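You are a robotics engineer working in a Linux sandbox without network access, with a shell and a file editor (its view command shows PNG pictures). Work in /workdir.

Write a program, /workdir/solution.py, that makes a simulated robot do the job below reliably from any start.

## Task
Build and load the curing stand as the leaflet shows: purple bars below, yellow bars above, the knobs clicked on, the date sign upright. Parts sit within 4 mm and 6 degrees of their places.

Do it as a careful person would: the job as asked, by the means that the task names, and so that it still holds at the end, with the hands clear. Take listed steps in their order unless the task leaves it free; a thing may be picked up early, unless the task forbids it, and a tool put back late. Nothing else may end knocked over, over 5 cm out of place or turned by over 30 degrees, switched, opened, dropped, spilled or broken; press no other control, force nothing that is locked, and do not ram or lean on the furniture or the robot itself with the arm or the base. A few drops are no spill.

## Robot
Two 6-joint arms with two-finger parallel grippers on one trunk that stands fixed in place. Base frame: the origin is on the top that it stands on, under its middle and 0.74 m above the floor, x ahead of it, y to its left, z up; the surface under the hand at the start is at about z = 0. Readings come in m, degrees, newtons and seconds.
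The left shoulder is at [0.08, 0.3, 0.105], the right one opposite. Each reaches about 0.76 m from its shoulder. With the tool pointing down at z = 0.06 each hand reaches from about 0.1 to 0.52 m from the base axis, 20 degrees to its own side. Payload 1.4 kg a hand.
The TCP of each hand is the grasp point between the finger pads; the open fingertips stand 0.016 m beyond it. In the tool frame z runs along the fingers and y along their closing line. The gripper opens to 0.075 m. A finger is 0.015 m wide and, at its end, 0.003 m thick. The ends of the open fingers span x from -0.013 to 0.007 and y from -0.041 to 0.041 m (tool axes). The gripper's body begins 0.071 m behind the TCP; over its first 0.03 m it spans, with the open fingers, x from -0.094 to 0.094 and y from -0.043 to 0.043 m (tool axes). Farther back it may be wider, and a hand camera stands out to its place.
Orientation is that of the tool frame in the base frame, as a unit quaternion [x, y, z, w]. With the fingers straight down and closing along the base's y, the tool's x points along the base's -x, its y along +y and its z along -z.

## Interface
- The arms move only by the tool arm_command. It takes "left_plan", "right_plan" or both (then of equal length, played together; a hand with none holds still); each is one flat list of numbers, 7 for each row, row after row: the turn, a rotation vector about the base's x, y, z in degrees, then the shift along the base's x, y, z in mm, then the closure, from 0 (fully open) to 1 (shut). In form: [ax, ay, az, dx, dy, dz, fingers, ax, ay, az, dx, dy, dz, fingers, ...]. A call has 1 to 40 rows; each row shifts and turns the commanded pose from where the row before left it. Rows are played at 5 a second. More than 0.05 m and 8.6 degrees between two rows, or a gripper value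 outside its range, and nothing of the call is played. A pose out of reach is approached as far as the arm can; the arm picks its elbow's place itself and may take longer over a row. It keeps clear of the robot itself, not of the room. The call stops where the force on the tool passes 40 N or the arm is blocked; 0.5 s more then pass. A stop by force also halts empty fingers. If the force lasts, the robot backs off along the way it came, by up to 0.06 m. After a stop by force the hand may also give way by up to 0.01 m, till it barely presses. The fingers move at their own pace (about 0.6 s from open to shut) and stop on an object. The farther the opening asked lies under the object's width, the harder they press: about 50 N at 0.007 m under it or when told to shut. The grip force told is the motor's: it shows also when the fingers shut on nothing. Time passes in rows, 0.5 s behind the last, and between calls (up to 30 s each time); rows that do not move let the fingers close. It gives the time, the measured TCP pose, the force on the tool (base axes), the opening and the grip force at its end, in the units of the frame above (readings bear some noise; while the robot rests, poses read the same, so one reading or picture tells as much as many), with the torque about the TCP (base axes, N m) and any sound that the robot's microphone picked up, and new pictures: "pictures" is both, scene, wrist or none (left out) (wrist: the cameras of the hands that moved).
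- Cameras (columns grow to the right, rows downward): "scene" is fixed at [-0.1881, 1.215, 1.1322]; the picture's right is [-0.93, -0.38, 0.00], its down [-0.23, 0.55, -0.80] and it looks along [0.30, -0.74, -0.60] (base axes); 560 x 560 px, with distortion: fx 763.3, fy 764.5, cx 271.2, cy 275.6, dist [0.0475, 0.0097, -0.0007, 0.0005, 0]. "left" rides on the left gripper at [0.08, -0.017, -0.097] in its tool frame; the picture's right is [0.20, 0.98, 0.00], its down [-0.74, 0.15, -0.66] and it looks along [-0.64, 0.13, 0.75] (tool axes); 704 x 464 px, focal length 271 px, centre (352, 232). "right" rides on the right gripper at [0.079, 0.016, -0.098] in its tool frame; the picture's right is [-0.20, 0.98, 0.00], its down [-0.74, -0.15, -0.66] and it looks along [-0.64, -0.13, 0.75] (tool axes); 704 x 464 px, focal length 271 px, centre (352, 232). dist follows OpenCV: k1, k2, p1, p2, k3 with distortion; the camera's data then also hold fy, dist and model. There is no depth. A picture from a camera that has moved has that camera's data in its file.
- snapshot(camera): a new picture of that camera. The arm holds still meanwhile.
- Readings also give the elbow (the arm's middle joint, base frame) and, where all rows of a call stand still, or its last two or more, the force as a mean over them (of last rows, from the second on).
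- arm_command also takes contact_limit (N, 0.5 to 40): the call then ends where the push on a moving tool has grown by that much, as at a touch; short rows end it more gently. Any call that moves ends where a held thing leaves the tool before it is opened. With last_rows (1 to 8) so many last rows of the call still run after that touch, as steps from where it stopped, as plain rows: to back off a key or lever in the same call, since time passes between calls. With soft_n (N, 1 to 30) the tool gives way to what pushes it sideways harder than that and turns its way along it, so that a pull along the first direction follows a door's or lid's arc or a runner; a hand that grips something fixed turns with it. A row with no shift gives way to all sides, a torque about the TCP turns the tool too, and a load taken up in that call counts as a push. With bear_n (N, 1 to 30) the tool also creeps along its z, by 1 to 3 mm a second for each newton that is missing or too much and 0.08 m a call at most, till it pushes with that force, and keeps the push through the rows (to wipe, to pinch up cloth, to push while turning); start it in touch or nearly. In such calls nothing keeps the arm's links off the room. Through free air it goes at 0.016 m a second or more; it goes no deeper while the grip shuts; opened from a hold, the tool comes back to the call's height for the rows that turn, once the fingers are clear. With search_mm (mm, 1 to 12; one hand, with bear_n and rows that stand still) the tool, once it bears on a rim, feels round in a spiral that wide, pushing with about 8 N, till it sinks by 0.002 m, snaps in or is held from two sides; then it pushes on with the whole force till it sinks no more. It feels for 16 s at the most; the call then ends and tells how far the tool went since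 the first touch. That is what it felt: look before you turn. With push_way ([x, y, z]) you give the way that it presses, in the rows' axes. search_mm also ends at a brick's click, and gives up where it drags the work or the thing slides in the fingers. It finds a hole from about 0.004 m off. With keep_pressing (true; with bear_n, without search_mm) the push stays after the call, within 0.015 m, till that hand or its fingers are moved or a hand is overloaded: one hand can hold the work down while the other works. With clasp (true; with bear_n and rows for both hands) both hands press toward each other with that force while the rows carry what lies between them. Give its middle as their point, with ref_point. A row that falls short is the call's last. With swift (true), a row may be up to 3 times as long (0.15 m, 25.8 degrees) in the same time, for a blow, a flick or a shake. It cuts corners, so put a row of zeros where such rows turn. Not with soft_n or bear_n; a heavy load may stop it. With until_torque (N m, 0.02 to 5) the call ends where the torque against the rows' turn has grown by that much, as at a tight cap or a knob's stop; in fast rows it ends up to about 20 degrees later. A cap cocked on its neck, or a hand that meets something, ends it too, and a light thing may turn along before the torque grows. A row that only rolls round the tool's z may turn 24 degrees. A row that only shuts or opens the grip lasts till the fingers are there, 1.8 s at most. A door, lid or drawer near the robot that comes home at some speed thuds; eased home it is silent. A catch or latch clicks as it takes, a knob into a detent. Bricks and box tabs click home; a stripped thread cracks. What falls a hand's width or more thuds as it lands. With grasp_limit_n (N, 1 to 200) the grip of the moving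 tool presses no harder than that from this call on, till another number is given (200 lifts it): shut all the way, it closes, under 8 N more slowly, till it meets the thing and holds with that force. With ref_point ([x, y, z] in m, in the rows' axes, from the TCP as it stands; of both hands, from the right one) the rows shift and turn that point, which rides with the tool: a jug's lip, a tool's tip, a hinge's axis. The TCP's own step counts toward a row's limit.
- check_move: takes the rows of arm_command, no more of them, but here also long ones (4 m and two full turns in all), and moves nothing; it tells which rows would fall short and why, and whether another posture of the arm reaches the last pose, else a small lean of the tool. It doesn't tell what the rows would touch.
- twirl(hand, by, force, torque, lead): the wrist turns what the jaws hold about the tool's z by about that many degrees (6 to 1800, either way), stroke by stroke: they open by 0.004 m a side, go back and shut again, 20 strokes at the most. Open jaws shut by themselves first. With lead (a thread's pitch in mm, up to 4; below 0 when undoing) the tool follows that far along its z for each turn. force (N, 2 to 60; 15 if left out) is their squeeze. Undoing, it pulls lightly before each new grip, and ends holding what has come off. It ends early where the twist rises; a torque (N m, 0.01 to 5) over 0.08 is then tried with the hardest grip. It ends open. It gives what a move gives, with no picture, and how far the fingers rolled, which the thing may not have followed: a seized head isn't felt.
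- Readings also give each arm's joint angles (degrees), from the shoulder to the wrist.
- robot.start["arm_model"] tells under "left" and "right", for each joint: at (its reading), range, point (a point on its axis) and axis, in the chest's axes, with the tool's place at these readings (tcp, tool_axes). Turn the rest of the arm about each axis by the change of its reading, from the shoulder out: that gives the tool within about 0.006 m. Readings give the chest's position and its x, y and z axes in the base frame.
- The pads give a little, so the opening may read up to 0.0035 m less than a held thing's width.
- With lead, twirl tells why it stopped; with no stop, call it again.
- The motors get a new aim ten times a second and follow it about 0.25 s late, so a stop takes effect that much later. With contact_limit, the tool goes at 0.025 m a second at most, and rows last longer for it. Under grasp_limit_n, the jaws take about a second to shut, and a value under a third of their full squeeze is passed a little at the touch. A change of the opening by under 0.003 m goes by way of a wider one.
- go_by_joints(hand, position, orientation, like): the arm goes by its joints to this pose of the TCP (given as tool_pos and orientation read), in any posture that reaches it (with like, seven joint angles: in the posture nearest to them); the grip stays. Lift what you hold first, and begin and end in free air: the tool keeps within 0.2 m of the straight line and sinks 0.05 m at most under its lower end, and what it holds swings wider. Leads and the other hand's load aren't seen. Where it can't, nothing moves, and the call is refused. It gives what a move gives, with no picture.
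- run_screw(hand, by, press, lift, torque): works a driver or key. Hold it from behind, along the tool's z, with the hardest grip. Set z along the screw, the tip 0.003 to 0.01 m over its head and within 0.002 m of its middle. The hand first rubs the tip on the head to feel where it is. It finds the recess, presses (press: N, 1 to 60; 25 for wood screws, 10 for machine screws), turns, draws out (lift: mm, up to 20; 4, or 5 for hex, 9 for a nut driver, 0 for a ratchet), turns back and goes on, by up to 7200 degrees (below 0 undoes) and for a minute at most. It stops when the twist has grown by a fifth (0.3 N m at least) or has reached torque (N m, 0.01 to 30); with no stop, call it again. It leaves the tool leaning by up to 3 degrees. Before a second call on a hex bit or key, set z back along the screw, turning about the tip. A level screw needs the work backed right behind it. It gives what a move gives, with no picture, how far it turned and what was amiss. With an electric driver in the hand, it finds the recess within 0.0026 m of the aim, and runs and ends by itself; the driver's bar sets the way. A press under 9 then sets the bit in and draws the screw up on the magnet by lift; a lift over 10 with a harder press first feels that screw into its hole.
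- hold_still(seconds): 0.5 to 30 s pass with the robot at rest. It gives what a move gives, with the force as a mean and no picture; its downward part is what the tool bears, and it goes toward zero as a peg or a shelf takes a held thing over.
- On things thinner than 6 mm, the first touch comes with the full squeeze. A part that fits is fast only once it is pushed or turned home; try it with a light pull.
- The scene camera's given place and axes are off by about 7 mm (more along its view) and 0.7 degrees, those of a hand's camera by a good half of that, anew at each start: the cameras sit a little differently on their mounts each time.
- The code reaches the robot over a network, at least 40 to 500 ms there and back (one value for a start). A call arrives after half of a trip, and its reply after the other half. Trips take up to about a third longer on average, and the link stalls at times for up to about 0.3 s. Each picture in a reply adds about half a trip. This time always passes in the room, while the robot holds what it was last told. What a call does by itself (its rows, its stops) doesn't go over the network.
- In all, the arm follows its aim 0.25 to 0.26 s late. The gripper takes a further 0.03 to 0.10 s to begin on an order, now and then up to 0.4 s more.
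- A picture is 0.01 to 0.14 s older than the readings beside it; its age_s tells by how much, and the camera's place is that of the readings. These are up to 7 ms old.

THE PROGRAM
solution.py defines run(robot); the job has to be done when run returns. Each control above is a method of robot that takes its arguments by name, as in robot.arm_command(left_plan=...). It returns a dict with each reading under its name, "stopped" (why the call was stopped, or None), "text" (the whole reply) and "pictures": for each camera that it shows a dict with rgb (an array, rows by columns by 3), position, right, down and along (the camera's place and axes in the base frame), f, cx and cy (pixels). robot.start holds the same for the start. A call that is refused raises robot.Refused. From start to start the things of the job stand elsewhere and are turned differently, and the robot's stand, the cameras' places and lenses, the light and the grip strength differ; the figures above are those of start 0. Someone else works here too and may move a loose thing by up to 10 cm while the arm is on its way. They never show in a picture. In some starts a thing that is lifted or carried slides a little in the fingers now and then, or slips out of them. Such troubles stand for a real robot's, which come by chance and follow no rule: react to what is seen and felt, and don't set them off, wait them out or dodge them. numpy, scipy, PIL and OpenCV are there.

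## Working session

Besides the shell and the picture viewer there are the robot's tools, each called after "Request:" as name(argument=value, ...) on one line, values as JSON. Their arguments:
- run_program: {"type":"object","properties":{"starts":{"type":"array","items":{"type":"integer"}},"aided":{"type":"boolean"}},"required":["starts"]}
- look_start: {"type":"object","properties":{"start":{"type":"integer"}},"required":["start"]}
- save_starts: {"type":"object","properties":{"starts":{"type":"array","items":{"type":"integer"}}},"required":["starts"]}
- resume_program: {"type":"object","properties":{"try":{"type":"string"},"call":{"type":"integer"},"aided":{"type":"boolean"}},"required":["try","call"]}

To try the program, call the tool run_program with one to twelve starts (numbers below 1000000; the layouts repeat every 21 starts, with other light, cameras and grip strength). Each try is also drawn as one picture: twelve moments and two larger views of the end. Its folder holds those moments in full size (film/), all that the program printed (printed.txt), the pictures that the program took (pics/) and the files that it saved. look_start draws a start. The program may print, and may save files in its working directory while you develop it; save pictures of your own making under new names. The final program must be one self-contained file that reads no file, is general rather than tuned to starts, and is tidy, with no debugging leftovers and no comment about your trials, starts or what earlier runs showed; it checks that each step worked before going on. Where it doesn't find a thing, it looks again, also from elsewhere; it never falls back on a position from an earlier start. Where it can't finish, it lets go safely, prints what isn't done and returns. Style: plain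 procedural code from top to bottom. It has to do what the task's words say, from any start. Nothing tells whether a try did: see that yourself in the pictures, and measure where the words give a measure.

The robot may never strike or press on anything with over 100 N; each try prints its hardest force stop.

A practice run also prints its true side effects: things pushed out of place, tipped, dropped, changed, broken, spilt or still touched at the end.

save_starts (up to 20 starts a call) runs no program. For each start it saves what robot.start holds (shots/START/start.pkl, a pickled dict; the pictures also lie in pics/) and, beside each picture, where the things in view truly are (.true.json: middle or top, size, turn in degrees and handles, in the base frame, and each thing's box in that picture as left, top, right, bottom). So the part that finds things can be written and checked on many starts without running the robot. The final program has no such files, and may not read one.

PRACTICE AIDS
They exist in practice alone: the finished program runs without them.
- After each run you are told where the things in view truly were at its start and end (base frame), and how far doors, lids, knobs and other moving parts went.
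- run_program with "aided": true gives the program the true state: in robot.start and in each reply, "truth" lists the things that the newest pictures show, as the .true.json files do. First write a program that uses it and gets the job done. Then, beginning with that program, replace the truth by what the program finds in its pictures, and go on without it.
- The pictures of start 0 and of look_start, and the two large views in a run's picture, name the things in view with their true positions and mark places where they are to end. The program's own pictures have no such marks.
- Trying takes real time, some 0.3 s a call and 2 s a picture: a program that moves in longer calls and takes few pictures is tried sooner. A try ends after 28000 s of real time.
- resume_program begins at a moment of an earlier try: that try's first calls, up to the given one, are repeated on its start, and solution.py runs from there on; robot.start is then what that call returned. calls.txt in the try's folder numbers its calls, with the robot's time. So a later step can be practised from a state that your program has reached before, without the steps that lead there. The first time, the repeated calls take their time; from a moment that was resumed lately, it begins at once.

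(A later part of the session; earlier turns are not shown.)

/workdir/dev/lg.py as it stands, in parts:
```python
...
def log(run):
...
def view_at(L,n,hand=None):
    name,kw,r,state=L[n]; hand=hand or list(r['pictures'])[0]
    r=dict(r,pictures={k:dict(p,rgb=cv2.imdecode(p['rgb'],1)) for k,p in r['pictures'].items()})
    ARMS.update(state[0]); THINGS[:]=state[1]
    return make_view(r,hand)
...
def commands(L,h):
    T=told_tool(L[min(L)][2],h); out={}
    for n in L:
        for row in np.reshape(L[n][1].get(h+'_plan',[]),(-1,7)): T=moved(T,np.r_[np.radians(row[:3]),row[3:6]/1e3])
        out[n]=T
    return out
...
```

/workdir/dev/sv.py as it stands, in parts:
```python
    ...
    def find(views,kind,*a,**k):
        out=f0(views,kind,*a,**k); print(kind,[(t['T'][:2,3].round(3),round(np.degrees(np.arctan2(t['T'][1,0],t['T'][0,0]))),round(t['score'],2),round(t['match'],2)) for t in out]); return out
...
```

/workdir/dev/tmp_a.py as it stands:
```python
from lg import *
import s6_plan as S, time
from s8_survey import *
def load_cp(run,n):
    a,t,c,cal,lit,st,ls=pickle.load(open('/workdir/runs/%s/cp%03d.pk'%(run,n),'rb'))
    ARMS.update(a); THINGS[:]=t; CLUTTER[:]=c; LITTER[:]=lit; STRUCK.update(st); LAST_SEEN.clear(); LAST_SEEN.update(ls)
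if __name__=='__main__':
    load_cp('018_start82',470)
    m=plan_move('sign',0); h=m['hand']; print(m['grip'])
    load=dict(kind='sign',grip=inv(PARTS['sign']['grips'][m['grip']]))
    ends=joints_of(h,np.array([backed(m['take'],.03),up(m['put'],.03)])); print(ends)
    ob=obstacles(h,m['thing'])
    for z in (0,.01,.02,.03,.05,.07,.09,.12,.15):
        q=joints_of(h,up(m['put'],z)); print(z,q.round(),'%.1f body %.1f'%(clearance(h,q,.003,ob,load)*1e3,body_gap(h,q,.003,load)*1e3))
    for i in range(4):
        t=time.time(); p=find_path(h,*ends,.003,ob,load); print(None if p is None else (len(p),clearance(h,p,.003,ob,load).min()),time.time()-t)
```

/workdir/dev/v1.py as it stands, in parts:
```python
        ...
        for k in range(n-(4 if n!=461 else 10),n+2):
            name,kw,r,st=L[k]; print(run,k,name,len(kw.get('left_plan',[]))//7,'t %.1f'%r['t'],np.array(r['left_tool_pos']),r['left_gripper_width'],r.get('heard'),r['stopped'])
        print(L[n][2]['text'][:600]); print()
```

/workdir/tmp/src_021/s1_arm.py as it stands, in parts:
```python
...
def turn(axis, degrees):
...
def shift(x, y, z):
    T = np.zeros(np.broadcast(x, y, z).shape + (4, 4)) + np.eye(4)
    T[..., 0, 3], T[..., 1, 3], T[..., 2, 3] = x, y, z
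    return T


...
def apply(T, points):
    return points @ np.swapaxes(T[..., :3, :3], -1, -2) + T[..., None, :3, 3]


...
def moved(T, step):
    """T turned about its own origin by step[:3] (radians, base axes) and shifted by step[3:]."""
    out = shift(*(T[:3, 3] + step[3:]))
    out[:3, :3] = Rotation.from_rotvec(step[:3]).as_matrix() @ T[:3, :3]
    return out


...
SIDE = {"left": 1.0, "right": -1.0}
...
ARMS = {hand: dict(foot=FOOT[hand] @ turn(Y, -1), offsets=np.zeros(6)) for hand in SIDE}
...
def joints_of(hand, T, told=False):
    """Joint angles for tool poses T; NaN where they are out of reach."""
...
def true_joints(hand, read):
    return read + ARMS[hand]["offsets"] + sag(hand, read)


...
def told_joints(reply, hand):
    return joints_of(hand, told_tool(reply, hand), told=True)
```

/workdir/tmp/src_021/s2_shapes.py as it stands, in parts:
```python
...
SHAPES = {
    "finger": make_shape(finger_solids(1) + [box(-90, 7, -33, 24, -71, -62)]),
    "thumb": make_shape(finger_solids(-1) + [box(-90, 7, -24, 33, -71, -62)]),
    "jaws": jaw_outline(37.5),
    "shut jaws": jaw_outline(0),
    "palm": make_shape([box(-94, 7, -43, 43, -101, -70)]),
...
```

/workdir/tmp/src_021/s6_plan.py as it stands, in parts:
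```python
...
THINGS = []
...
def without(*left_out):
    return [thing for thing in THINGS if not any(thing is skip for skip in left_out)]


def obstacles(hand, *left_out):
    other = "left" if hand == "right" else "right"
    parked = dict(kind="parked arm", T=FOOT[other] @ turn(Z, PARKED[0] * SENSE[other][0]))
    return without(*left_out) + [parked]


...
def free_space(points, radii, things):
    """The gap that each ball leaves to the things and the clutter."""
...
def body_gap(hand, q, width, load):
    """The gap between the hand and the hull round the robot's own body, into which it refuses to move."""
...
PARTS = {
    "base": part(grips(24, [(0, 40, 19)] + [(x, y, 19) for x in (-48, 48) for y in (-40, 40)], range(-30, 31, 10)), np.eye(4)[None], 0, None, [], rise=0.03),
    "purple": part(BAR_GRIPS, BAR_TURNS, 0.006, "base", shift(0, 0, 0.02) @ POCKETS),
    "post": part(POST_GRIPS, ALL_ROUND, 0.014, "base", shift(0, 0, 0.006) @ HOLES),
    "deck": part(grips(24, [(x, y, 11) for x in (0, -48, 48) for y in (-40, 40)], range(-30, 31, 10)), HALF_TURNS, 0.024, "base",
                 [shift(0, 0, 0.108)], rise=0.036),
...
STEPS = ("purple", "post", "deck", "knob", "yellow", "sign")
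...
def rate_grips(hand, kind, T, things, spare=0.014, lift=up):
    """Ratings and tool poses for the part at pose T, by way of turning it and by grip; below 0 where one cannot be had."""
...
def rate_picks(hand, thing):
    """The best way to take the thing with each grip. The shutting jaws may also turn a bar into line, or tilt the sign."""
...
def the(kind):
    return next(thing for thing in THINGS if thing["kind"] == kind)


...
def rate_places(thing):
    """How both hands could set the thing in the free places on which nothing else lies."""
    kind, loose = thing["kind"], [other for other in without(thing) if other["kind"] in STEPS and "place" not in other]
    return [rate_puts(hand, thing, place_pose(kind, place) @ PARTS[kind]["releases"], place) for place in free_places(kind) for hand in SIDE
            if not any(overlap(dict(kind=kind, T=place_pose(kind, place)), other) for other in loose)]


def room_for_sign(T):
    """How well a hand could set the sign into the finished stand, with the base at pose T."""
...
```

```bash
cd /workdir/dev; cat > t_m.py <<'E'
import glob,re
for f in sorted(glob.glob('/workdir/runs/021_*/printed.txt')+glob.glob('/workdir/runs/018_*/printed.txt')+glob.glob('/workdir/runs/016_*/printed.txt')):
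    kind=None
    for l in open(f):
        m=re.match(r'\[\d+\] (\w+) (left|right) grip',l)
        if m: kind=m[1]
        m=re.search(r'target open \d+ ([\d.]+) \d+ \[(.*?)\]',l)
        if m and (float(m[1])<.82 or max(abs(float(x)) for x in m[2].split())>8): print(f.split('/')[3],kind,l[:100].split('doubt')[0].strip())
        m=re.search(r'  stand (\w+) ([\d.]+)',l)
        if m and float(m[2])<.76: print(f.split('/')[3],kind,l[:100].split('doubt')[0].strip())
E
python t_m.py; grep -B8 -A6 "^Trouble" ../runs/021_start95/printed.txt | cut -c1-170
```

```text
016_start48 purple [118]   target open 75 0.80 134 [ 0.06 -0.09  0.06] [ 0.23 -0.08  0.18]
016_start48 purple [146]   target open 75 0.53 134 [-1.3   0.62 -0.25] [ 0.08 -0.08 -0.31]
016_start48 purple [194]   target open 75 0.62 134 [ 0.37 -0.65 -1.16] [-1.31 -0.71 -0.44]
016_start48 deck [394]   stand deck 0.38 543 [-0.11  0.14  0.18] [ 0.   -0.02 -0.13]
016_start49 knob [536]   target open 37 0.60 36 [-0.39 -0.29 -0.01] [-0.   -0.    0.31]
016_start49 knob [633]   target open 37 0.81 34 [ 1.29  0.76 -1.63] [-0.73  0.65  0.42]
016_start49 knob [800]   target open 37 0.79 36 [-0.48 -1.12  0.37] [ 0.53 -0.36  0.86]
016_start51 knob [311]   target open 75 0.00 32 [-2.64  0.71 -0.01] [-0. -0.  0.]
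016_start51 knob [426]   stand deck 0.29 209 [-0.24 -0.1  -2.53] [ 0.19 -0.02 -0.07]
016_start51 knob [557]   stand deck 0.28 204 [ 1.19 -0.93 -1.57] [0.19 0.03 0.03]
016_start51 knob [627]   stand deck 0.55 230 [ 0.26 -0.4  -1.31] [ 0.17 -0.05 -0.13]
016_start51 knob [643]   stand deck 0.71 224 [ 1.43 -1.73 -0.44] [ 0.07 -0.03 -0.09]
016_start53 post [231]   stand base 0.70 481 [-0.13  0.06  0.05] [ 0.04 -0.03  0.1 ]
016_start53 deck [244]   target open 75 0.36 562 [-16.48  -0.61   0.48] [-0.47 -0.11 -2.44]
016_start53 yellow [563]   stand deck 0.74 50 [ 0.99 -0.63 -0.57] [-0.04  0.03 -0.08]
016_start55 knob [420]   target open 43 0.73 38 [-2.06  2.22 -0.01] [ 0.44 -0.12 -0.16]
016_start55 knob [430]   stand deck 0.60 201 [-1.53  0.39 -0.3 ] [-0.09  0.01  0.17]
016_start55 knob [521]   target open 37 0.66 30 [-0.47 -2.93 -0.33] [ 0.31  0.02 -0.  ]
016_start55 knob [841]   target open 37 0.74 27 [ 2.94  1.62 -4.05] [-1.58  0.35 -0.38]
016_start55 knob [938]   target open 37 0.64 33 [ 1.09 -1.83 -0.24] [ 0.47  0.29 -0.1 ]
016_start55 knob [1099]   target open 37 0.43 34 [-7.33 -3.41  0.03] [ 0.17 -0.49  0.21]
016_start55 knob [1146]   target open 75 0.73 31 [ 1.4  -0.49 -1.32] [1.71 2.45 4.83]
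016_start55 knob [1300]   target open 75 0.74 34 [ 2.49 -0.4  -0.07] [0.   0.   1.69]
018_start64 knob [304]   target open 75 0.00 34 [ 0.03  0.1  -0.  ] [-0.  0. -0.]
018_start66 purple [50]   target open 51 0.80 134 [-0.38 -0.4  -0.01] [-0.28  0.05  0.18]
018_start77 purple [203]   target open 75 0.79 134 [-1.1  -1.88  1.85] [-0.17 -0.01 -0.01]
018_start78 purple [139]   target open 75 0.55 112 [-0.55  0.82  0.6 ] [0.04 0.   0.21]
018_start78 purple [189]   target open 75 0.77 84 [-0.31  0.32  0.94] [0.02 0.11 0.12]
018_start82 yellow [470]   stand deck 0.71 63 [-0.03 -0.48 -0.44] [0.03 0.01 0.  ]
018_start82 sign [618]   target open 64 0.70 69 [-1.85 -2.59 -1.29] [1.52 0.33 3.37]
021_start100 yellow [393]   target open 75 0.78 131 [0.31 0.57 0.77] [ 0.07 -0.01  0.42]
021_start100 sign [507]   target open 64 0.80 51 [-1.33 -0.07  0.01] [ 0.01 -0.01  1.34]
021_start101 purple [126]   target open 75 0.79 127 [-0.63 -0.15  0.27] [-0.07 -0.32 -1.08]
021_start101 post [278]   stand base 0.75 227 [0.24 1.53 0.15] [-0.05 -0.05  0.32]
021_start101 knob [323]   target open 75 0.00 34 [-0.  0.  0.] [-0. -0. -0.]
021_start104 purple [50]   target open 75 0.81 134 [0.68 1.19 0.12] [-0.08 -0.16 -1.07]
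021_start104 deck [251]   target open 51 0.62 553 [-2.14  3.39 -0.06] [-0.03 -0.02  0.42]
021_start84 purple [96]   target open 75 0.78 134 [ 0.34 -1.88  0.08] [ 0.13 -0.08 -0.64]
021_start84 deck [359]   stand deck 0.69 537 [-2.6   0.51  0.71] [-0.03 -0.08 -0.11]
021_start85 purple [50]   target open 75 0.78 134 [-0.31 -1.19  0.17] [-0.11 -0.15 -0.36]
021_start85 deck [287]   target open 51 0.72 521 [13.61  1.02 -0.58] [-0.05 -0.03 -0.97]
021_start85 deck [294]   target open 59 0.70 551 [-0.02  2.24  0.07] [ 0.05 -0.01 -0.16]
021_start85 deck [337]   stand deck 0.40 559 [ 4.04 -0.85 -0.04] [-0.  -0.   0.1]
021_start85 knob [498]   target open 43 0.80 36 [ 2.96  0.69 -0.22] [0.  0.  0.1]
021_start98 purple [129]   target open 59 0.96 134 [ -1.58 -13.14   0.94] [0.05 0.32 0.12]
021_start98 post [173]   target open 75 0.81 114 [ 0.56 -0.36  0.24] [ 0.11 -0.06 -0.09]
[555]   stand base 0.92 295 [-0.56  0.38 -0.27] [-0.02  0.03  0.31] doubt [0.07 0.17 0.25]
[555]   miss [ -0.02  -0.72 -13.8 ] [-0.25  0.07  0.15]
[556]   ease 0.0 2.0 [0.41 1.65 0.49] [-0.07 -0.21 -0.06] F [ 0.9 -0.6 -0.6] 
[557]   ease 3 1.0 [0.92 1.71 0.17] [-0.53  0.01 -0.17] F [ 1.1 -1.  -0.1] 
[560]   ease 0.0 0.0 [4.75 4.24 4.24] [ 0.21 -1.06 -0.45] F [-0.2  2.   0.2] 
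[562]   ease 0.0 0.0 [6.08 4.93 4.  ] [ 0.23 -1.06 -0.11] F [ 0.8  0.4 -1.4] 
[563]   upright 0.90 49 [-0.48 -0.54 -1.38] [-7.68 -0.64 -0.21] 
[564]   ease 0.0 0.0 [3.23 4.17 3.71] [ 0.23 -0.87 -0.49] F [-1.   0.2  0.4] 
Trouble: the left arm was stopped: a pose is out of reach
The stand is built and loaded.
                                                                                                                                                                          
```

```bash
cd /workdir/dev; export OMP_NUM_THREADS=1 OPENBLAS_NUM_THREADS=1; grep -E "^\[[0-9]+\] (sign|base)" ../runs/021_start95/printed.txt; grep -h upright ../runs/021_*/printed.txt | cut -c1-100; cat > t_n.py <<'E'
from tmp_a import *
L=log('021_start95'); C=commands(L,'left')
v=view_at(L,563)
for n in range(553,568):
    r=L[n][2]; q=told_joints(r,'left')
    t=r['text']; i=t.find('reach')
    print(n,L[n][0],q.round(1),'w %.1f'%(r['left_gripper_width']*1e3),'gap %.1f'%(1e3*body_gap('left',true_joints('left',q),r['left_gripper_width'],None)), t[max(0,i-60):i+150].replace('\n',' ') if i>=0 else '')
E
python t_n.py
```

```text
[46] base left grip 3 place None 15.1 [0.23 0.33 0.  ] 
[535] sign left grip 6 place 0 14.1 [0.28 0.71 0.01] 
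[529]   upright 0.85 40 [ 0.42 -0.04  0.29] [-1.02 -0.02  0.43] 
[604]   upright 0.93 41 [0.27 0.05 0.1 ] [-2.64  1.3   0.38] 
[538]   upright 0.83 45 [ 0.02 -0.03 -0.17] [-5.01  0.03  0.07] 
[544]   upright 0.84 45 [ 0.15 -0.24 -0.16] [-5.51 -0.31  0.07] 
[550]   upright 0.80 37 [ 0.05 -0.28 -0.07] [ 0.18  0.2  -0.4 ] 
[579]   upright 0.84 37 [-0.06  0.04 -0.17] [6.34 1.11 0.22] 
[586]   upright 0.80 44 [ 0.05 -0.05 -0.23] [-0.14  0.4   0.33] 
[617]   upright 0.51 52 [0.08 0.48 0.1 ] [-0.38  0.46  0.14] 
[521]   upright 0.94 38 [ 0.06  0.1  -0.22] [-1.34  2.38  0.1 ] 
[563]   upright 0.90 49 [-0.48 -0.54 -1.38] [-7.68 -0.64 -0.21] 
[544]   upright 0.91 38 [ 0.24 -0.27  0.06] [-0.13  1.   -0.14] 
553 arm_command [-30.  -47.  144.9  63.9  98.8  51.8] w 3.1 gap 11.4 
554 arm_command [-31.1 -47.6 146.   63.   98.4  51.1] w 3.1 gap 8.7 
555 arm_command [-30.9 -47.6 146.   63.1  98.6  51.4] w 3.1 gap 8.6 
556 arm_command [-31.9 -47.6 148.8  60.2  97.9  50.7] w 3.1 gap 3.6 
557 arm_command [-32.2 -46.9 148.9  59.8  97.5  50.4] w 3.1 gap 4.1 
558 arm_command [-33.2 -46.6 148.7  59.8  96.9  49.6] w 3.1 gap 4.9 
559 arm_command [-33.4 -46.  148.5  59.4  96.8  49.4] w 8.1 gap 6.9 
560 arm_command [-35.3 -50.6 150.   57.1  93.2  48.5] w 8.1 gap 7.5 
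561 arm_command [-35.2 -50.4 149.9  57.   93.3  48.5] w 18.2 gap 8.0 
562 arm_command [-34.9 -49.3 144.   61.7  93.6  49.2] w 18.2 gap 20.2 
563 arm_command [-34.8 -49.3 144.   61.7  93.6  49.3] w 18.2 gap 20.2 
564 arm_command [-35.6 -50.9 150.1  57.3  93.2  48.1] w 18.2 gap 6.3 
565 arm_command [-35.5 -50.4 150.   57.   93.1  48.7] w 18.2 gap 7.6 
566 arm_command [-35.  -50.9 150.3  57.6  93.8  48.9] w 18.2 gap 4.5 
567 arm_command [-34.3 -51.9 150.4  58.2  94.4  49.9] w 18.2 gap 3.0 9.8] left_elbow: [-0.0951, 0.1941, 0.2683] left hand out of reach, approached as far as the arm can: row 1 (row 1: the arm would meet the robot's body; short by 0.004 m and 0.0 degrees) right_tool_pos: [0.2271,
```

View /workdir/runs/021_start95/film.png

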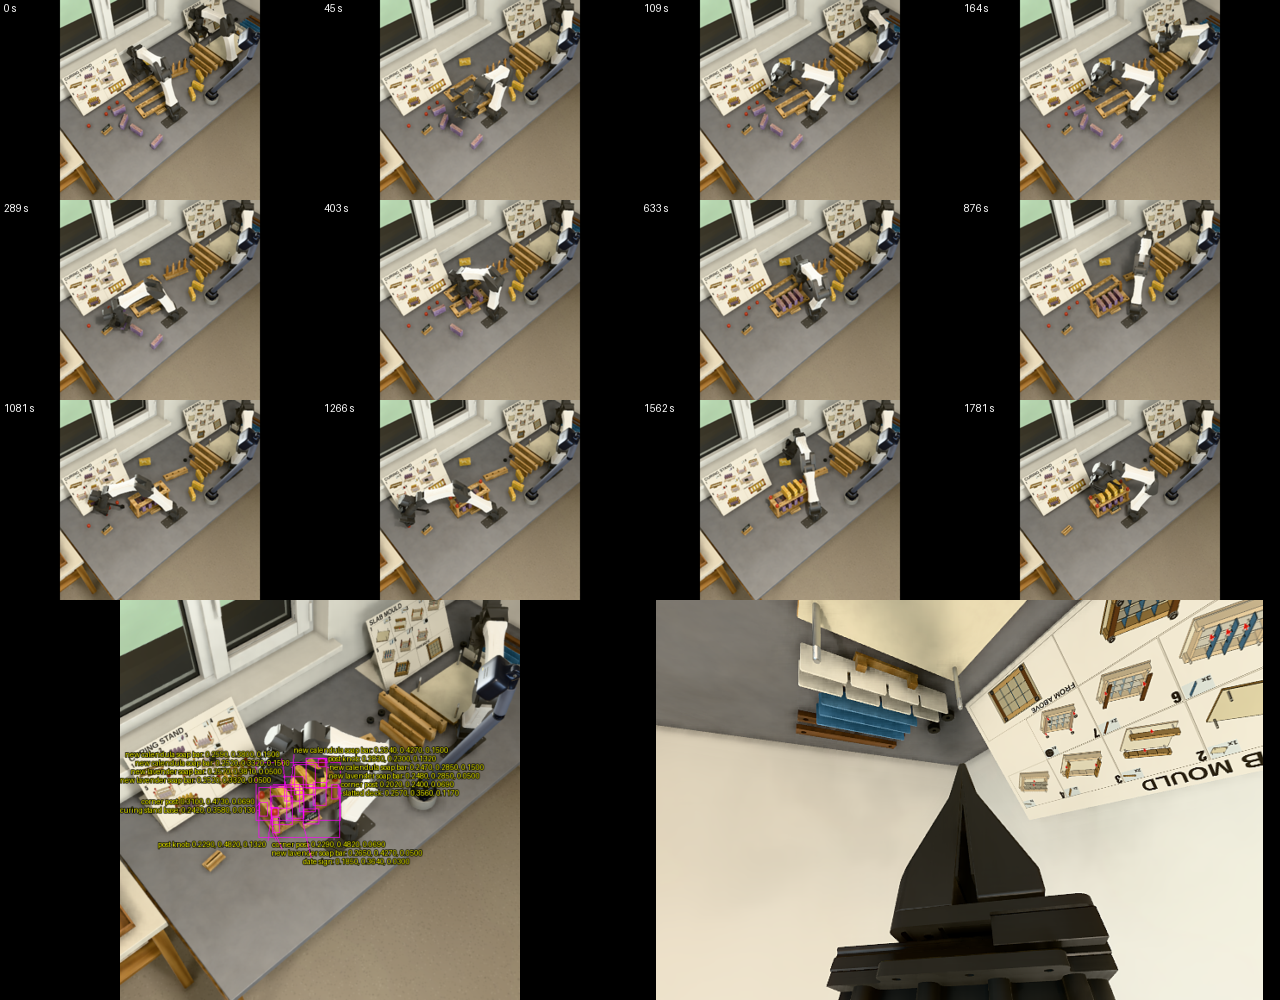

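```bash
cd /workdir/dev; export OMP_NUM_THREADS=1 OPENBLAS_NUM_THREADS=1; cat > t_n.py <<'E'
from tmp_a import *
L=log('021_start95')
v=view_at(L,555); T=ARMS['left']['command']
for n in range(556,568):
    r=L[n][2]; q=told_joints(r,'left')
    for row in np.reshape(L[n][1].get('left_plan',[]),(-1,7)): T=moved(T,np.r_[np.radians(row[:3]),row[3:6]/1e3])
    a=joints_of('left',T,True)
    print(n,'aim',a.round(1),'read-aim',(q-a).round(1),'gap at aim %.1f'%(1e3*body_gap('left',true_joints('left',a),r['left_gripper_width'],None)),'F',r['left_ft_force'])
print(v['read'],ARMS['left']['droop'],ARMS['left']['aim'])
E
python t_n.py; grep -E "^\[55[0-9]\]" ../runs/021_start95/printed.txt | cut -c1-170
```

```text
556 aim [-30.9 -47.7 148.9  60.5  98.4  51.6] read-aim [-1.   0.1 -0.1 -0.3 -0.5 -0.9] gap at aim 2.4 F [0.9, -0.6, -0.6]
557 aim [-30.9 -47.5 149.8  61.4  98.6  51.5] read-aim [-1.3  0.6 -0.9 -1.5 -1.1 -1.1] gap at aim -3.8 F [1.1, -1.0, -0.1]
558 aim [-32.2 -46.9 148.9  59.8  97.5  50.4] read-aim [-0.9  0.3 -0.2 -0.1 -0.6 -0.7] gap at aim 4.1 F [-0.6, -1.7, -0.9]
559 aim [-32.2 -46.9 148.9  59.8  97.5  50.4] read-aim [-1.2  0.9 -0.4 -0.4 -0.7 -0.9] gap at aim 4.1 F [-0.2, -0.9, -0.9]
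560 aim [-34.  -51.4 150.7  58.3  94.4  50. ] read-aim [-1.4  0.8 -0.8 -1.2 -1.2 -1.5] gap at aim 1.3 F [-0.2, 2.0, 0.2]
561 aim [-34.  -51.4 150.7  58.3  94.4  50. ] read-aim [-1.2  1.1 -0.8 -1.3 -1.1 -1.5] gap at aim 1.3 F [-1.1, 0.3, 0.2]
562 aim [-33.8 -50.4 144.8  63.2  94.5  50.1] read-aim [-1.1  1.2 -0.8 -1.5 -0.9 -0.9] gap at aim 12.8 F [0.8, 0.4, -1.4]
563 aim [-33.8 -50.4 144.8  63.2  94.5  50.1] read-aim [-1.   1.1 -0.8 -1.5 -0.8 -0.8] gap at aim 12.8 F [-0.7, -0.7, -1.1]
564 aim [-34.  -51.4 150.7  58.3  94.4  50. ] read-aim [-1.7  0.6 -0.6 -0.9 -1.2 -1.9] gap at aim 1.3 F [-1.0, 0.2, 0.4]
565 aim [-34.  -51.4 150.7  58.3  94.4  50. ] read-aim [-1.5  1.1 -0.7 -1.3 -1.3 -1.3] gap at aim 1.3 F [-0.2, -0.7, 0.8]
566 aim [-33.  -52.1 151.2  59.1  95.2  50.9] read-aim [-2.   1.3 -0.8 -1.5 -1.5 -2. ] gap at aim -2.7 F [0.4, 1.0, -1.1]
567 aim [-32.3 -52.5 151.4  59.6  95.7  51.6] read-aim [-2.   0.7 -1.  -1.4 -1.2 -1.7] gap at aim -4.8 F [-0.2, 0.2, 0.6]
[-30.9  -47.59 146.02  63.05  98.57  51.44] [0. 0. 0. 0. 0. 0.] [-30.54 -47.41 145.97  63.04  98.66  51.68]
[552]   load 0.87 55 [-0.97  0.38  0.3 ] [-0.44 -0.26  0.08] doubt [0.39 0.12 0.95] 
[552]   stand base 0.91 326 [-1.83  1.01  0.01] [-0.02 -0.    0.26] doubt [0.06 0.17 0.26]
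[552]   miss [ -1.08   0.17 -30.52] [ 0.1  -0.62  0.61]
[554]   settle 0 [ 0.51 -0.51 -0.13] [0.03 0.1  0.07] droop [0. 0. 0. 0. 0. 0.] q [-31. -48. 146.  63.  98.  51.]
[555]   load 0.88 55 [-1.16  0.42  0.29] [-0.47 -0.46  0.09] doubt [0.61 0.12 0.95] 
[555]   stand base 0.92 295 [-0.56  0.38 -0.27] [-0.02  0.03  0.31] doubt [0.07 0.17 0.25]
[555]   miss [ -0.02  -0.72 -13.8 ] [-0.25  0.07  0.15]
[556]   ease 0.0 2.0 [0.41 1.65 0.49] [-0.07 -0.21 -0.06] F [ 0.9 -0.6 -0.6] 
[557]   ease 3 1.0 [0.92 1.71 0.17] [-0.53  0.01 -0.17] F [ 1.1 -1.  -0.1] 
```

```bash
cd /workdir/dev; export OMP_NUM_THREADS=1 OPENBLAS_NUM_THREADS=1; cat > t_n.py <<'E'
from tmp_a import *
load_cp('021_start95',46)
base=the('base')
def best_gap(T):
    anchors = dict(base=T, deck=T @ PARTS["deck"]["places"][0])
    stand = [dict(kind=kind, T=anchors[PARTS[kind]["anchor"]] @ place) for kind in STEPS[:-1] for place in PARTS[kind]["places"]]
    gone = [thing for thing in THINGS if thing["kind"] in PARTS]
    slot = T @ PARTS["sign"]["places"][0] @ PARTS["sign"]["releases"]
    out=[]
    for hand in SIDE:
        r,tools=rate_grips(hand, "sign", slot, obstacles(hand, *gone) + stand + [dict(kind="base", T=T)])
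        if r.max()>0:
            k=np.unravel_index(r.argmax(),r.shape); out.append((r.max(),1e3*body_gap(hand,joints_of(hand,tools[k]),.018,None),k[1]))
    return max(out,default=(0,0,0))
print(room_for_sign(base['T']))
for way in (-40,-20,0,20,40,60):
    row=[]
    for yaw in (-24,-16,-8,0,8,16,24):
        T = shift(0.041 * np.cos(np.radians(way)), 0.041 * np.sin(np.radians(way)), 0) @ base["T"] @ turn(Z, yaw)
        f=free_space(apply(T, SHAPES["base"]["points"][::3]), 0, without(base)).min()
        b=best_gap(T); row.append('%4.1f/%4.1f/%2.0f f%3.0f'%(room_for_sign(T),b[0],b[1],f*1e3))
    print('%3d'%way,' | '.join(row))
import glob
for r in sorted(glob.glob('../runs/021_*')+glob.glob('../runs/018_*')):
    r=r.split('/')[-1]; load_cp(r,46); print(r[4:],int(r.split('start')[1])%21,'%.1f'%room_for_sign(the('base')['T']),np.round(best_gap(the('base')['T']),1),end='; ')
E
python t_n.py
```

```text
-1.0
-40  6.7/ 7.3/17 f -4 |  6.5/ 7.3/14 f -5 |  4.5/ 7.0/ 8 f  2 |  0.3/ 5.8/ 8 f 19 | -1.0/ 0.0/ 0 f 25 |  1.5/ 5.8/10 f  7 |  3.6/ 7.0/10 f -4
-20  6.8/ 7.3/19 f -4 |  6.8/ 7.4/16 f -5 |  6.5/ 7.3/14 f -5 |  5.9/ 7.1/10 f 13 |  5.8/ 6.4/ 4 f 18 |  5.3/ 6.8/ 7 f -0 |  6.1/ 7.1/13 f -4
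  0  6.8/ 7.3/15 f -4 |  6.9/ 7.3/25 f -5 |  6.8/ 7.4/13 f -4 |  6.4/ 7.3/12 f 12 |  6.4/ 7.1/10 f 16 |  6.5/ 7.1/ 9 f  1 |  6.4/ 7.1/13 f -5
 20  6.6/ 7.3/14 f -5 |  6.9/ 7.3/23 f -4 |  6.8/ 7.4/18 f  1 |  6.6/ 7.3/16 f 16 |  6.3/ 7.1/13 f 21 |  6.5/ 7.1/ 8 f  3 |  6.5/ 7.1/10 f -4
 40  6.1/ 7.0/14 f -4 |  6.8/ 7.3/13 f -3 |  6.9/ 7.3/20 f 10 |  6.6/ 7.3/18 f 26 |  6.2/ 7.1/13 f 29 |  4.9/ 6.6/ 6 f 11 |  5.8/ 6.6/ 5 f -4
 60  3.2/ 6.7/ 6 f -4 |  6.1/ 7.0/12 f  8 |  6.7/ 7.3/16 f 24 |  6.6/ 7.3/16 f 27 |  4.6/ 7.1/ 9 f 29 |  1.2/ 5.8/ 9 f 22 | -1.0/ 0.0/ 0 f  6
start64 1 7.0 [ 7.4 76.4 35. ]; start66 3 5.8 [ 6.1 34.4  5. ]; start70 7 7.1 [ 7.4 81.5 36. ]; start73 10 7.0 [ 7.4 32.7 35. ]; start74 11 -1.0 [0 0 0]; start76 13 5.7 [  6.2 174.9  36. ]; start77 14 7.1 [  7.4 131.9  36. ]; start78 15 7.1 [ 7.4 31.4 34. ]; start79 16 7.0 [ 7.4 80.5 36. ]; start82 19 7.1 [ 7.4 33.4 34. ]; start100 16 7.0 [ 7.4 80.7 36. ]; start101 17 7.0 [ 7.4 38.  35. ]; start103 19 7.1 [ 7.4 33.8 34. ]; start104 20 7.0 [ 7.4 70.4 35. ]; start84 0 7.0 [ 7.4 99.9 35. ]; start85 1 7.0 [ 7.4 77.2 35. ]; start87 3 5.7 [ 6.1 34.4  5. ]; start88 4 7.0 [ 7.4 50.8 35. ]; start95 11 -1.0 [0 0 0]; start98 14 7.1 [  7.4 132.5  36. ]; 
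```

```bash
cd /workdir/dev; export OMP_NUM_THREADS=1 OPENBLAS_NUM_THREADS=1; cat > t_n.py <<'E'
from tmp_a import *
load_cp('021_start95',535)
s=the('sign'); print(the('base')['T'][:3,3]*1e3)
pk=rate_picks('left',s); pt=rate_places(s)[0]
for g in np.argsort(-pt['ratings'])[:14]:
    print(g,'pick %.1f put %.1f gap %.1f'%(pk['ratings'][g],pt['ratings'][g],1e3*body_gap('left',joints_of('left',pt['tools'][g]),.018,None)),joints_of('left',pt['tools'][g]).round())
g=6; print(g,'pick %.1f put %.1f gap %.1f'%(pk['ratings'][g],pt['ratings'][g],1e3*body_gap('left',joints_of('left',pt['tools'][g]),.018,None)),joints_of('left',pt['tools'][g]).round(),1e3*body_gap('left',joints_of('left',pt['tools'][g]),.003,None))
E
python t_n.py; grep -E "^\[5[34][0-9]\]" ../runs/021_start95/printed.txt | cut -c1-150
```

```text
[262.1  356.23   0.21]
34 pick -1.0 put 7.3 gap 18.9 [-52. -30. 143.  60.  79.  32.]
5 pick 6.7 put 7.1 gap 13.6 [-41. -38. 146.  59.  89.  43.]
4 pick -1.0 put 7.0 gap 22.7 [-49. -28. 142.  60.  81.  35.]
55 pick -1.0 put 7.0 gap 21.9 [-50. -37. 145.  56.  85.  35.]
35 pick 6.2 put 6.9 gap 9.6 [-45. -41. 147.  58.  86.  40.]
56 pick 6.9 put 6.9 gap 11.5 [-41. -47. 149.  54.  94.  44.]
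64 pick -1.0 put 6.7 gap 15.1 [-56. -32. 144.  60.  75.  28.]
14 pick -1.0 put 6.7 gap 11.6 [-44. -33. 144.  62.  82.  39.]
25 pick -1.0 put 6.7 gap 25.6 [-46. -34. 144.  56.  88.  39.]
54 pick -1.0 put 6.4 gap 32.1 [-56. -26. 141.  59.  78.  28.]
85 pick -1.0 put 6.4 gap 18.5 [-54. -39. 147.  56.  81.  32.]
63 pick -1.0 put 6.4 gap 24.8 [-60. -20. 140.  63.  71.  22.]
84 pick -1.0 put 6.4 gap 28.8 [-59. -27. 142.  58.  75.  25.]
6 pick 7.8 put 6.3 gap 4.5 [-29. -47. 149.  58. 100.  54.]
6 pick 7.8 put 6.3 gap 4.5 [-29. -47. 149.  58. 100.  54.] 4.482100590791486
[530]   stand deck 0.83 160 [-2.22  0.32 -0.61] [ 0.02 -0.02 -0.05] doubt [0.16 0.18 0.17]
[530]   check yellow 0.76 vs 0.96 55 [-1.06 -0.05 -2.09] [-8.05  0.92  0.24] doubt [0.69 2.24 0.34] 
[530]   stand deck 0.89 155 [-0.01  0.2  -0.14] [ 0.02 -0.01  0.02] doubt [0.16 0.16 0.17]
[530]   check yellow 0.88 vs 0.88 52 [-0.46 -0.58 -3.68] [-0.94 -0.07  0.69] doubt [0.27 1.34 0.25] 
[530]   stand deck 0.90 155 [ 0.01  0.04 -0.01] [ 0.02 -0.01 -0.01] doubt [0.16 0.16 0.17]
[530]   check yellow 0.91 vs 0.91 99 [-1.45  0.63  0.53] [0.08 0.19 0.16] doubt [0.06 0.23 0.1 ] 
[530]   stand deck 0.89 155 [0.02 0.01 0.02] [ 0.01 -0.01 -0.01] doubt [0.16 0.16 0.17]
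[530]   check yellow 0.93 vs 0.93 55 [-0.81 -1.18  0.9 ] [ 1.35 -0.46  0.37] doubt [0.17 0.98 0.19] 
[535]   stand deck 0.91 41 [ 2.41 -1.1   0.16] [-0.01 -0.03 -0.17] doubt [0.43 0.42 0.43]
[535]   check yellow 0.95 vs 0.93 85 [ 0.46  0.91 -0.29] [ 0.99 -0.74 -0.92] doubt [0.18 0.16 0.16] 
[535] sign left grip 6 place 0 14.1 [0.28 0.71 0.01] 
[542]   target open 64 0.93 51 [-1.09  0.26 -0.1 ] [-0.03  0.02  0.45] doubt [0.19 0.57 0.37] 
[547]   settle 3 [-0.28  0.54  1.24] [-0.05 -0.15 -0.02] droop [-0.01  0.01 -0.33  0.29 -0.12 -0.05] q [-59.  38.  70.  59. 103.  36.]
[548]   shut 0.0031 [ 0.36  0.17 -0.53]
[549]   ease 0.0 0.0 [ 0.33  1.35 -0.31] [-0.34 -0.25 -0.13] F [ 0.9  0.9 -0.2] 
```

```bash
cd /workdir/dev; cat > t_m.py <<'E'
import glob,re
n=0
for f in sorted(glob.glob('/workdir/runs/021_*/printed.txt')):
    for l in open(f):
        m=re.search(r'check (\w+) ([\d.]+) vs ([\d.]+)',l)
        if m:
            n+=1
            if float(m[3])>float(m[2])+.1 or float(m[3])<.6 or m[1]=='sign': print(f.split('/')[3][4:],l[:130].strip())
print(n)
E
python t_m.py; cat ed.py
```

```text
start100 [497]   check yellow 0.53 vs 0.55 112 [0.78 0.68 0.6 ] [ 0.05 -0.33  0.22] doubt [0.31 0.04 0.1 ]
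start100 [530]   check sign 0.85 vs 0.87 39 [ 0.32 -0.8   0.24] [-0.39  0.68  0.52] doubt [0.67 0.84 0.82]
start100 [536]   check sign 0.84 vs 0.86 51 [ 1.62 -1.01 -1.56] [-0.03  0.38 -0.14] doubt [0.83 0.21 0.3 ]
start101 [570]   check yellow 0.56 vs 0.59 123 [0.16 0.18 4.56] [ 0.71 -3.39 -0.17] doubt [0.4  0.08 0.14]
start101 [575]   check yellow 0.63 vs 0.94 107 [1.56 0.14 3.83] [ 1.12 -3.56 -0.04] doubt [0.05 0.11 0.16]
start101 [605]   check sign 0.83 vs 0.94 42 [ 0.66 -1.11 -0.3 ] [-0.14  2.35  0.22] doubt [0.78 0.78 0.94]
start101 [613]   check sign 0.91 vs 0.92 51 [ 1.48 -0.6   0.14] [-0.07  2.74  0.71] doubt [0.73 0.3  0.24]
start103 [551]   check sign 0.81 vs 0.82 37 [-0.11 -0.46 -0.24] [ 0.24  0.18 -0.47] doubt [0.53 1.11 1.04]
start103 [558]   check sign 0.86 vs 0.88 50 [-0.09  0.63 -0.83] [-1.12 -0.42  0.2 ] doubt [0.27 1.43 0.48]
start104 [587]   check sign 0.80 vs 0.80 44 [ 0.05  0.09 -0.38] [0.07 0.15 0.56] doubt [0.57 1.11 0.92]
start104 [589]   check sign 0.77 vs 0.76 49 [ 1.27 -0.58 -1.64] [-0.13  0.4  -0.2 ] doubt [0.73 0.28 0.38]
start84 [618]   check sign 0.51 vs 0.83 46 [-1.48  0.22 -6.11] [0.28 0.78 0.33] doubt [1.25 0.21 0.5 ]
start84 [623]   check sign 0.92 vs 0.92 52 [ 0.86  1.1  -0.15] [ 0.8  -0.13  0.19] doubt [0.18 0.58 0.23]
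start85 [575]   check yellow 0.46 vs 0.47 107 [ 0.67 -0.53  0.4 ] [ 0.27  0.7  -0.42] doubt [0.23 0.04 0.11]
start88 [522]   check sign 0.84 vs 0.85 38 [ 0.47 -0.66 -0.66] [0.55 0.56 0.33] doubt [0.74 0.89 1.  ]
start88 [524]   check sign 0.89 vs 0.89 52 [ 0.91 -0.84 -0.45] [0.15 0.33 0.13] doubt [0.59 0.19 0.31]
start95 [525]   check yellow 0.49 vs 0.49 110 [-0.61 -0.34  0.42] [-0.03 -0.08 -0.25] doubt [0.41 0.04 0.13]
start95 [530]   check yellow 0.76 vs 0.96 55 [-1.06 -0.05 -2.09] [-8.05  0.92  0.24] doubt [0.69 2.24 0.34]
start98 [545]   check sign 0.94 vs 0.94 38 [ 0.63 -0.67 -0.64] [-0.1   0.36 -0.23] doubt [0.66 0.9  1.  ]
start98 [551]   check sign 0.86 vs 0.85 50 [ 1.12  0.25 -1.05] [ 0.44 -0.13 -0.2 ] doubt [0.7  0.27 0.42]
207
def P(n):
    import glob; return glob.glob('/workdir/src/s%s_*.py'%n)[0]
def sub(n,a,b,new):
    p=P(n); s=open(p).read(); assert s.count(a)==1,(p,a,s.count(a)); i=s.index(a); j=s.index(b,i) if b else len(s); open(p,'w').write(s[:i]+new+s[j:])
def rep(n,a,new):
    p=P(n); s=open(p).read(); assert s.count(a)==1,(p,a,s.count(a)); open(p,'w').write(s.replace(a,new))
```

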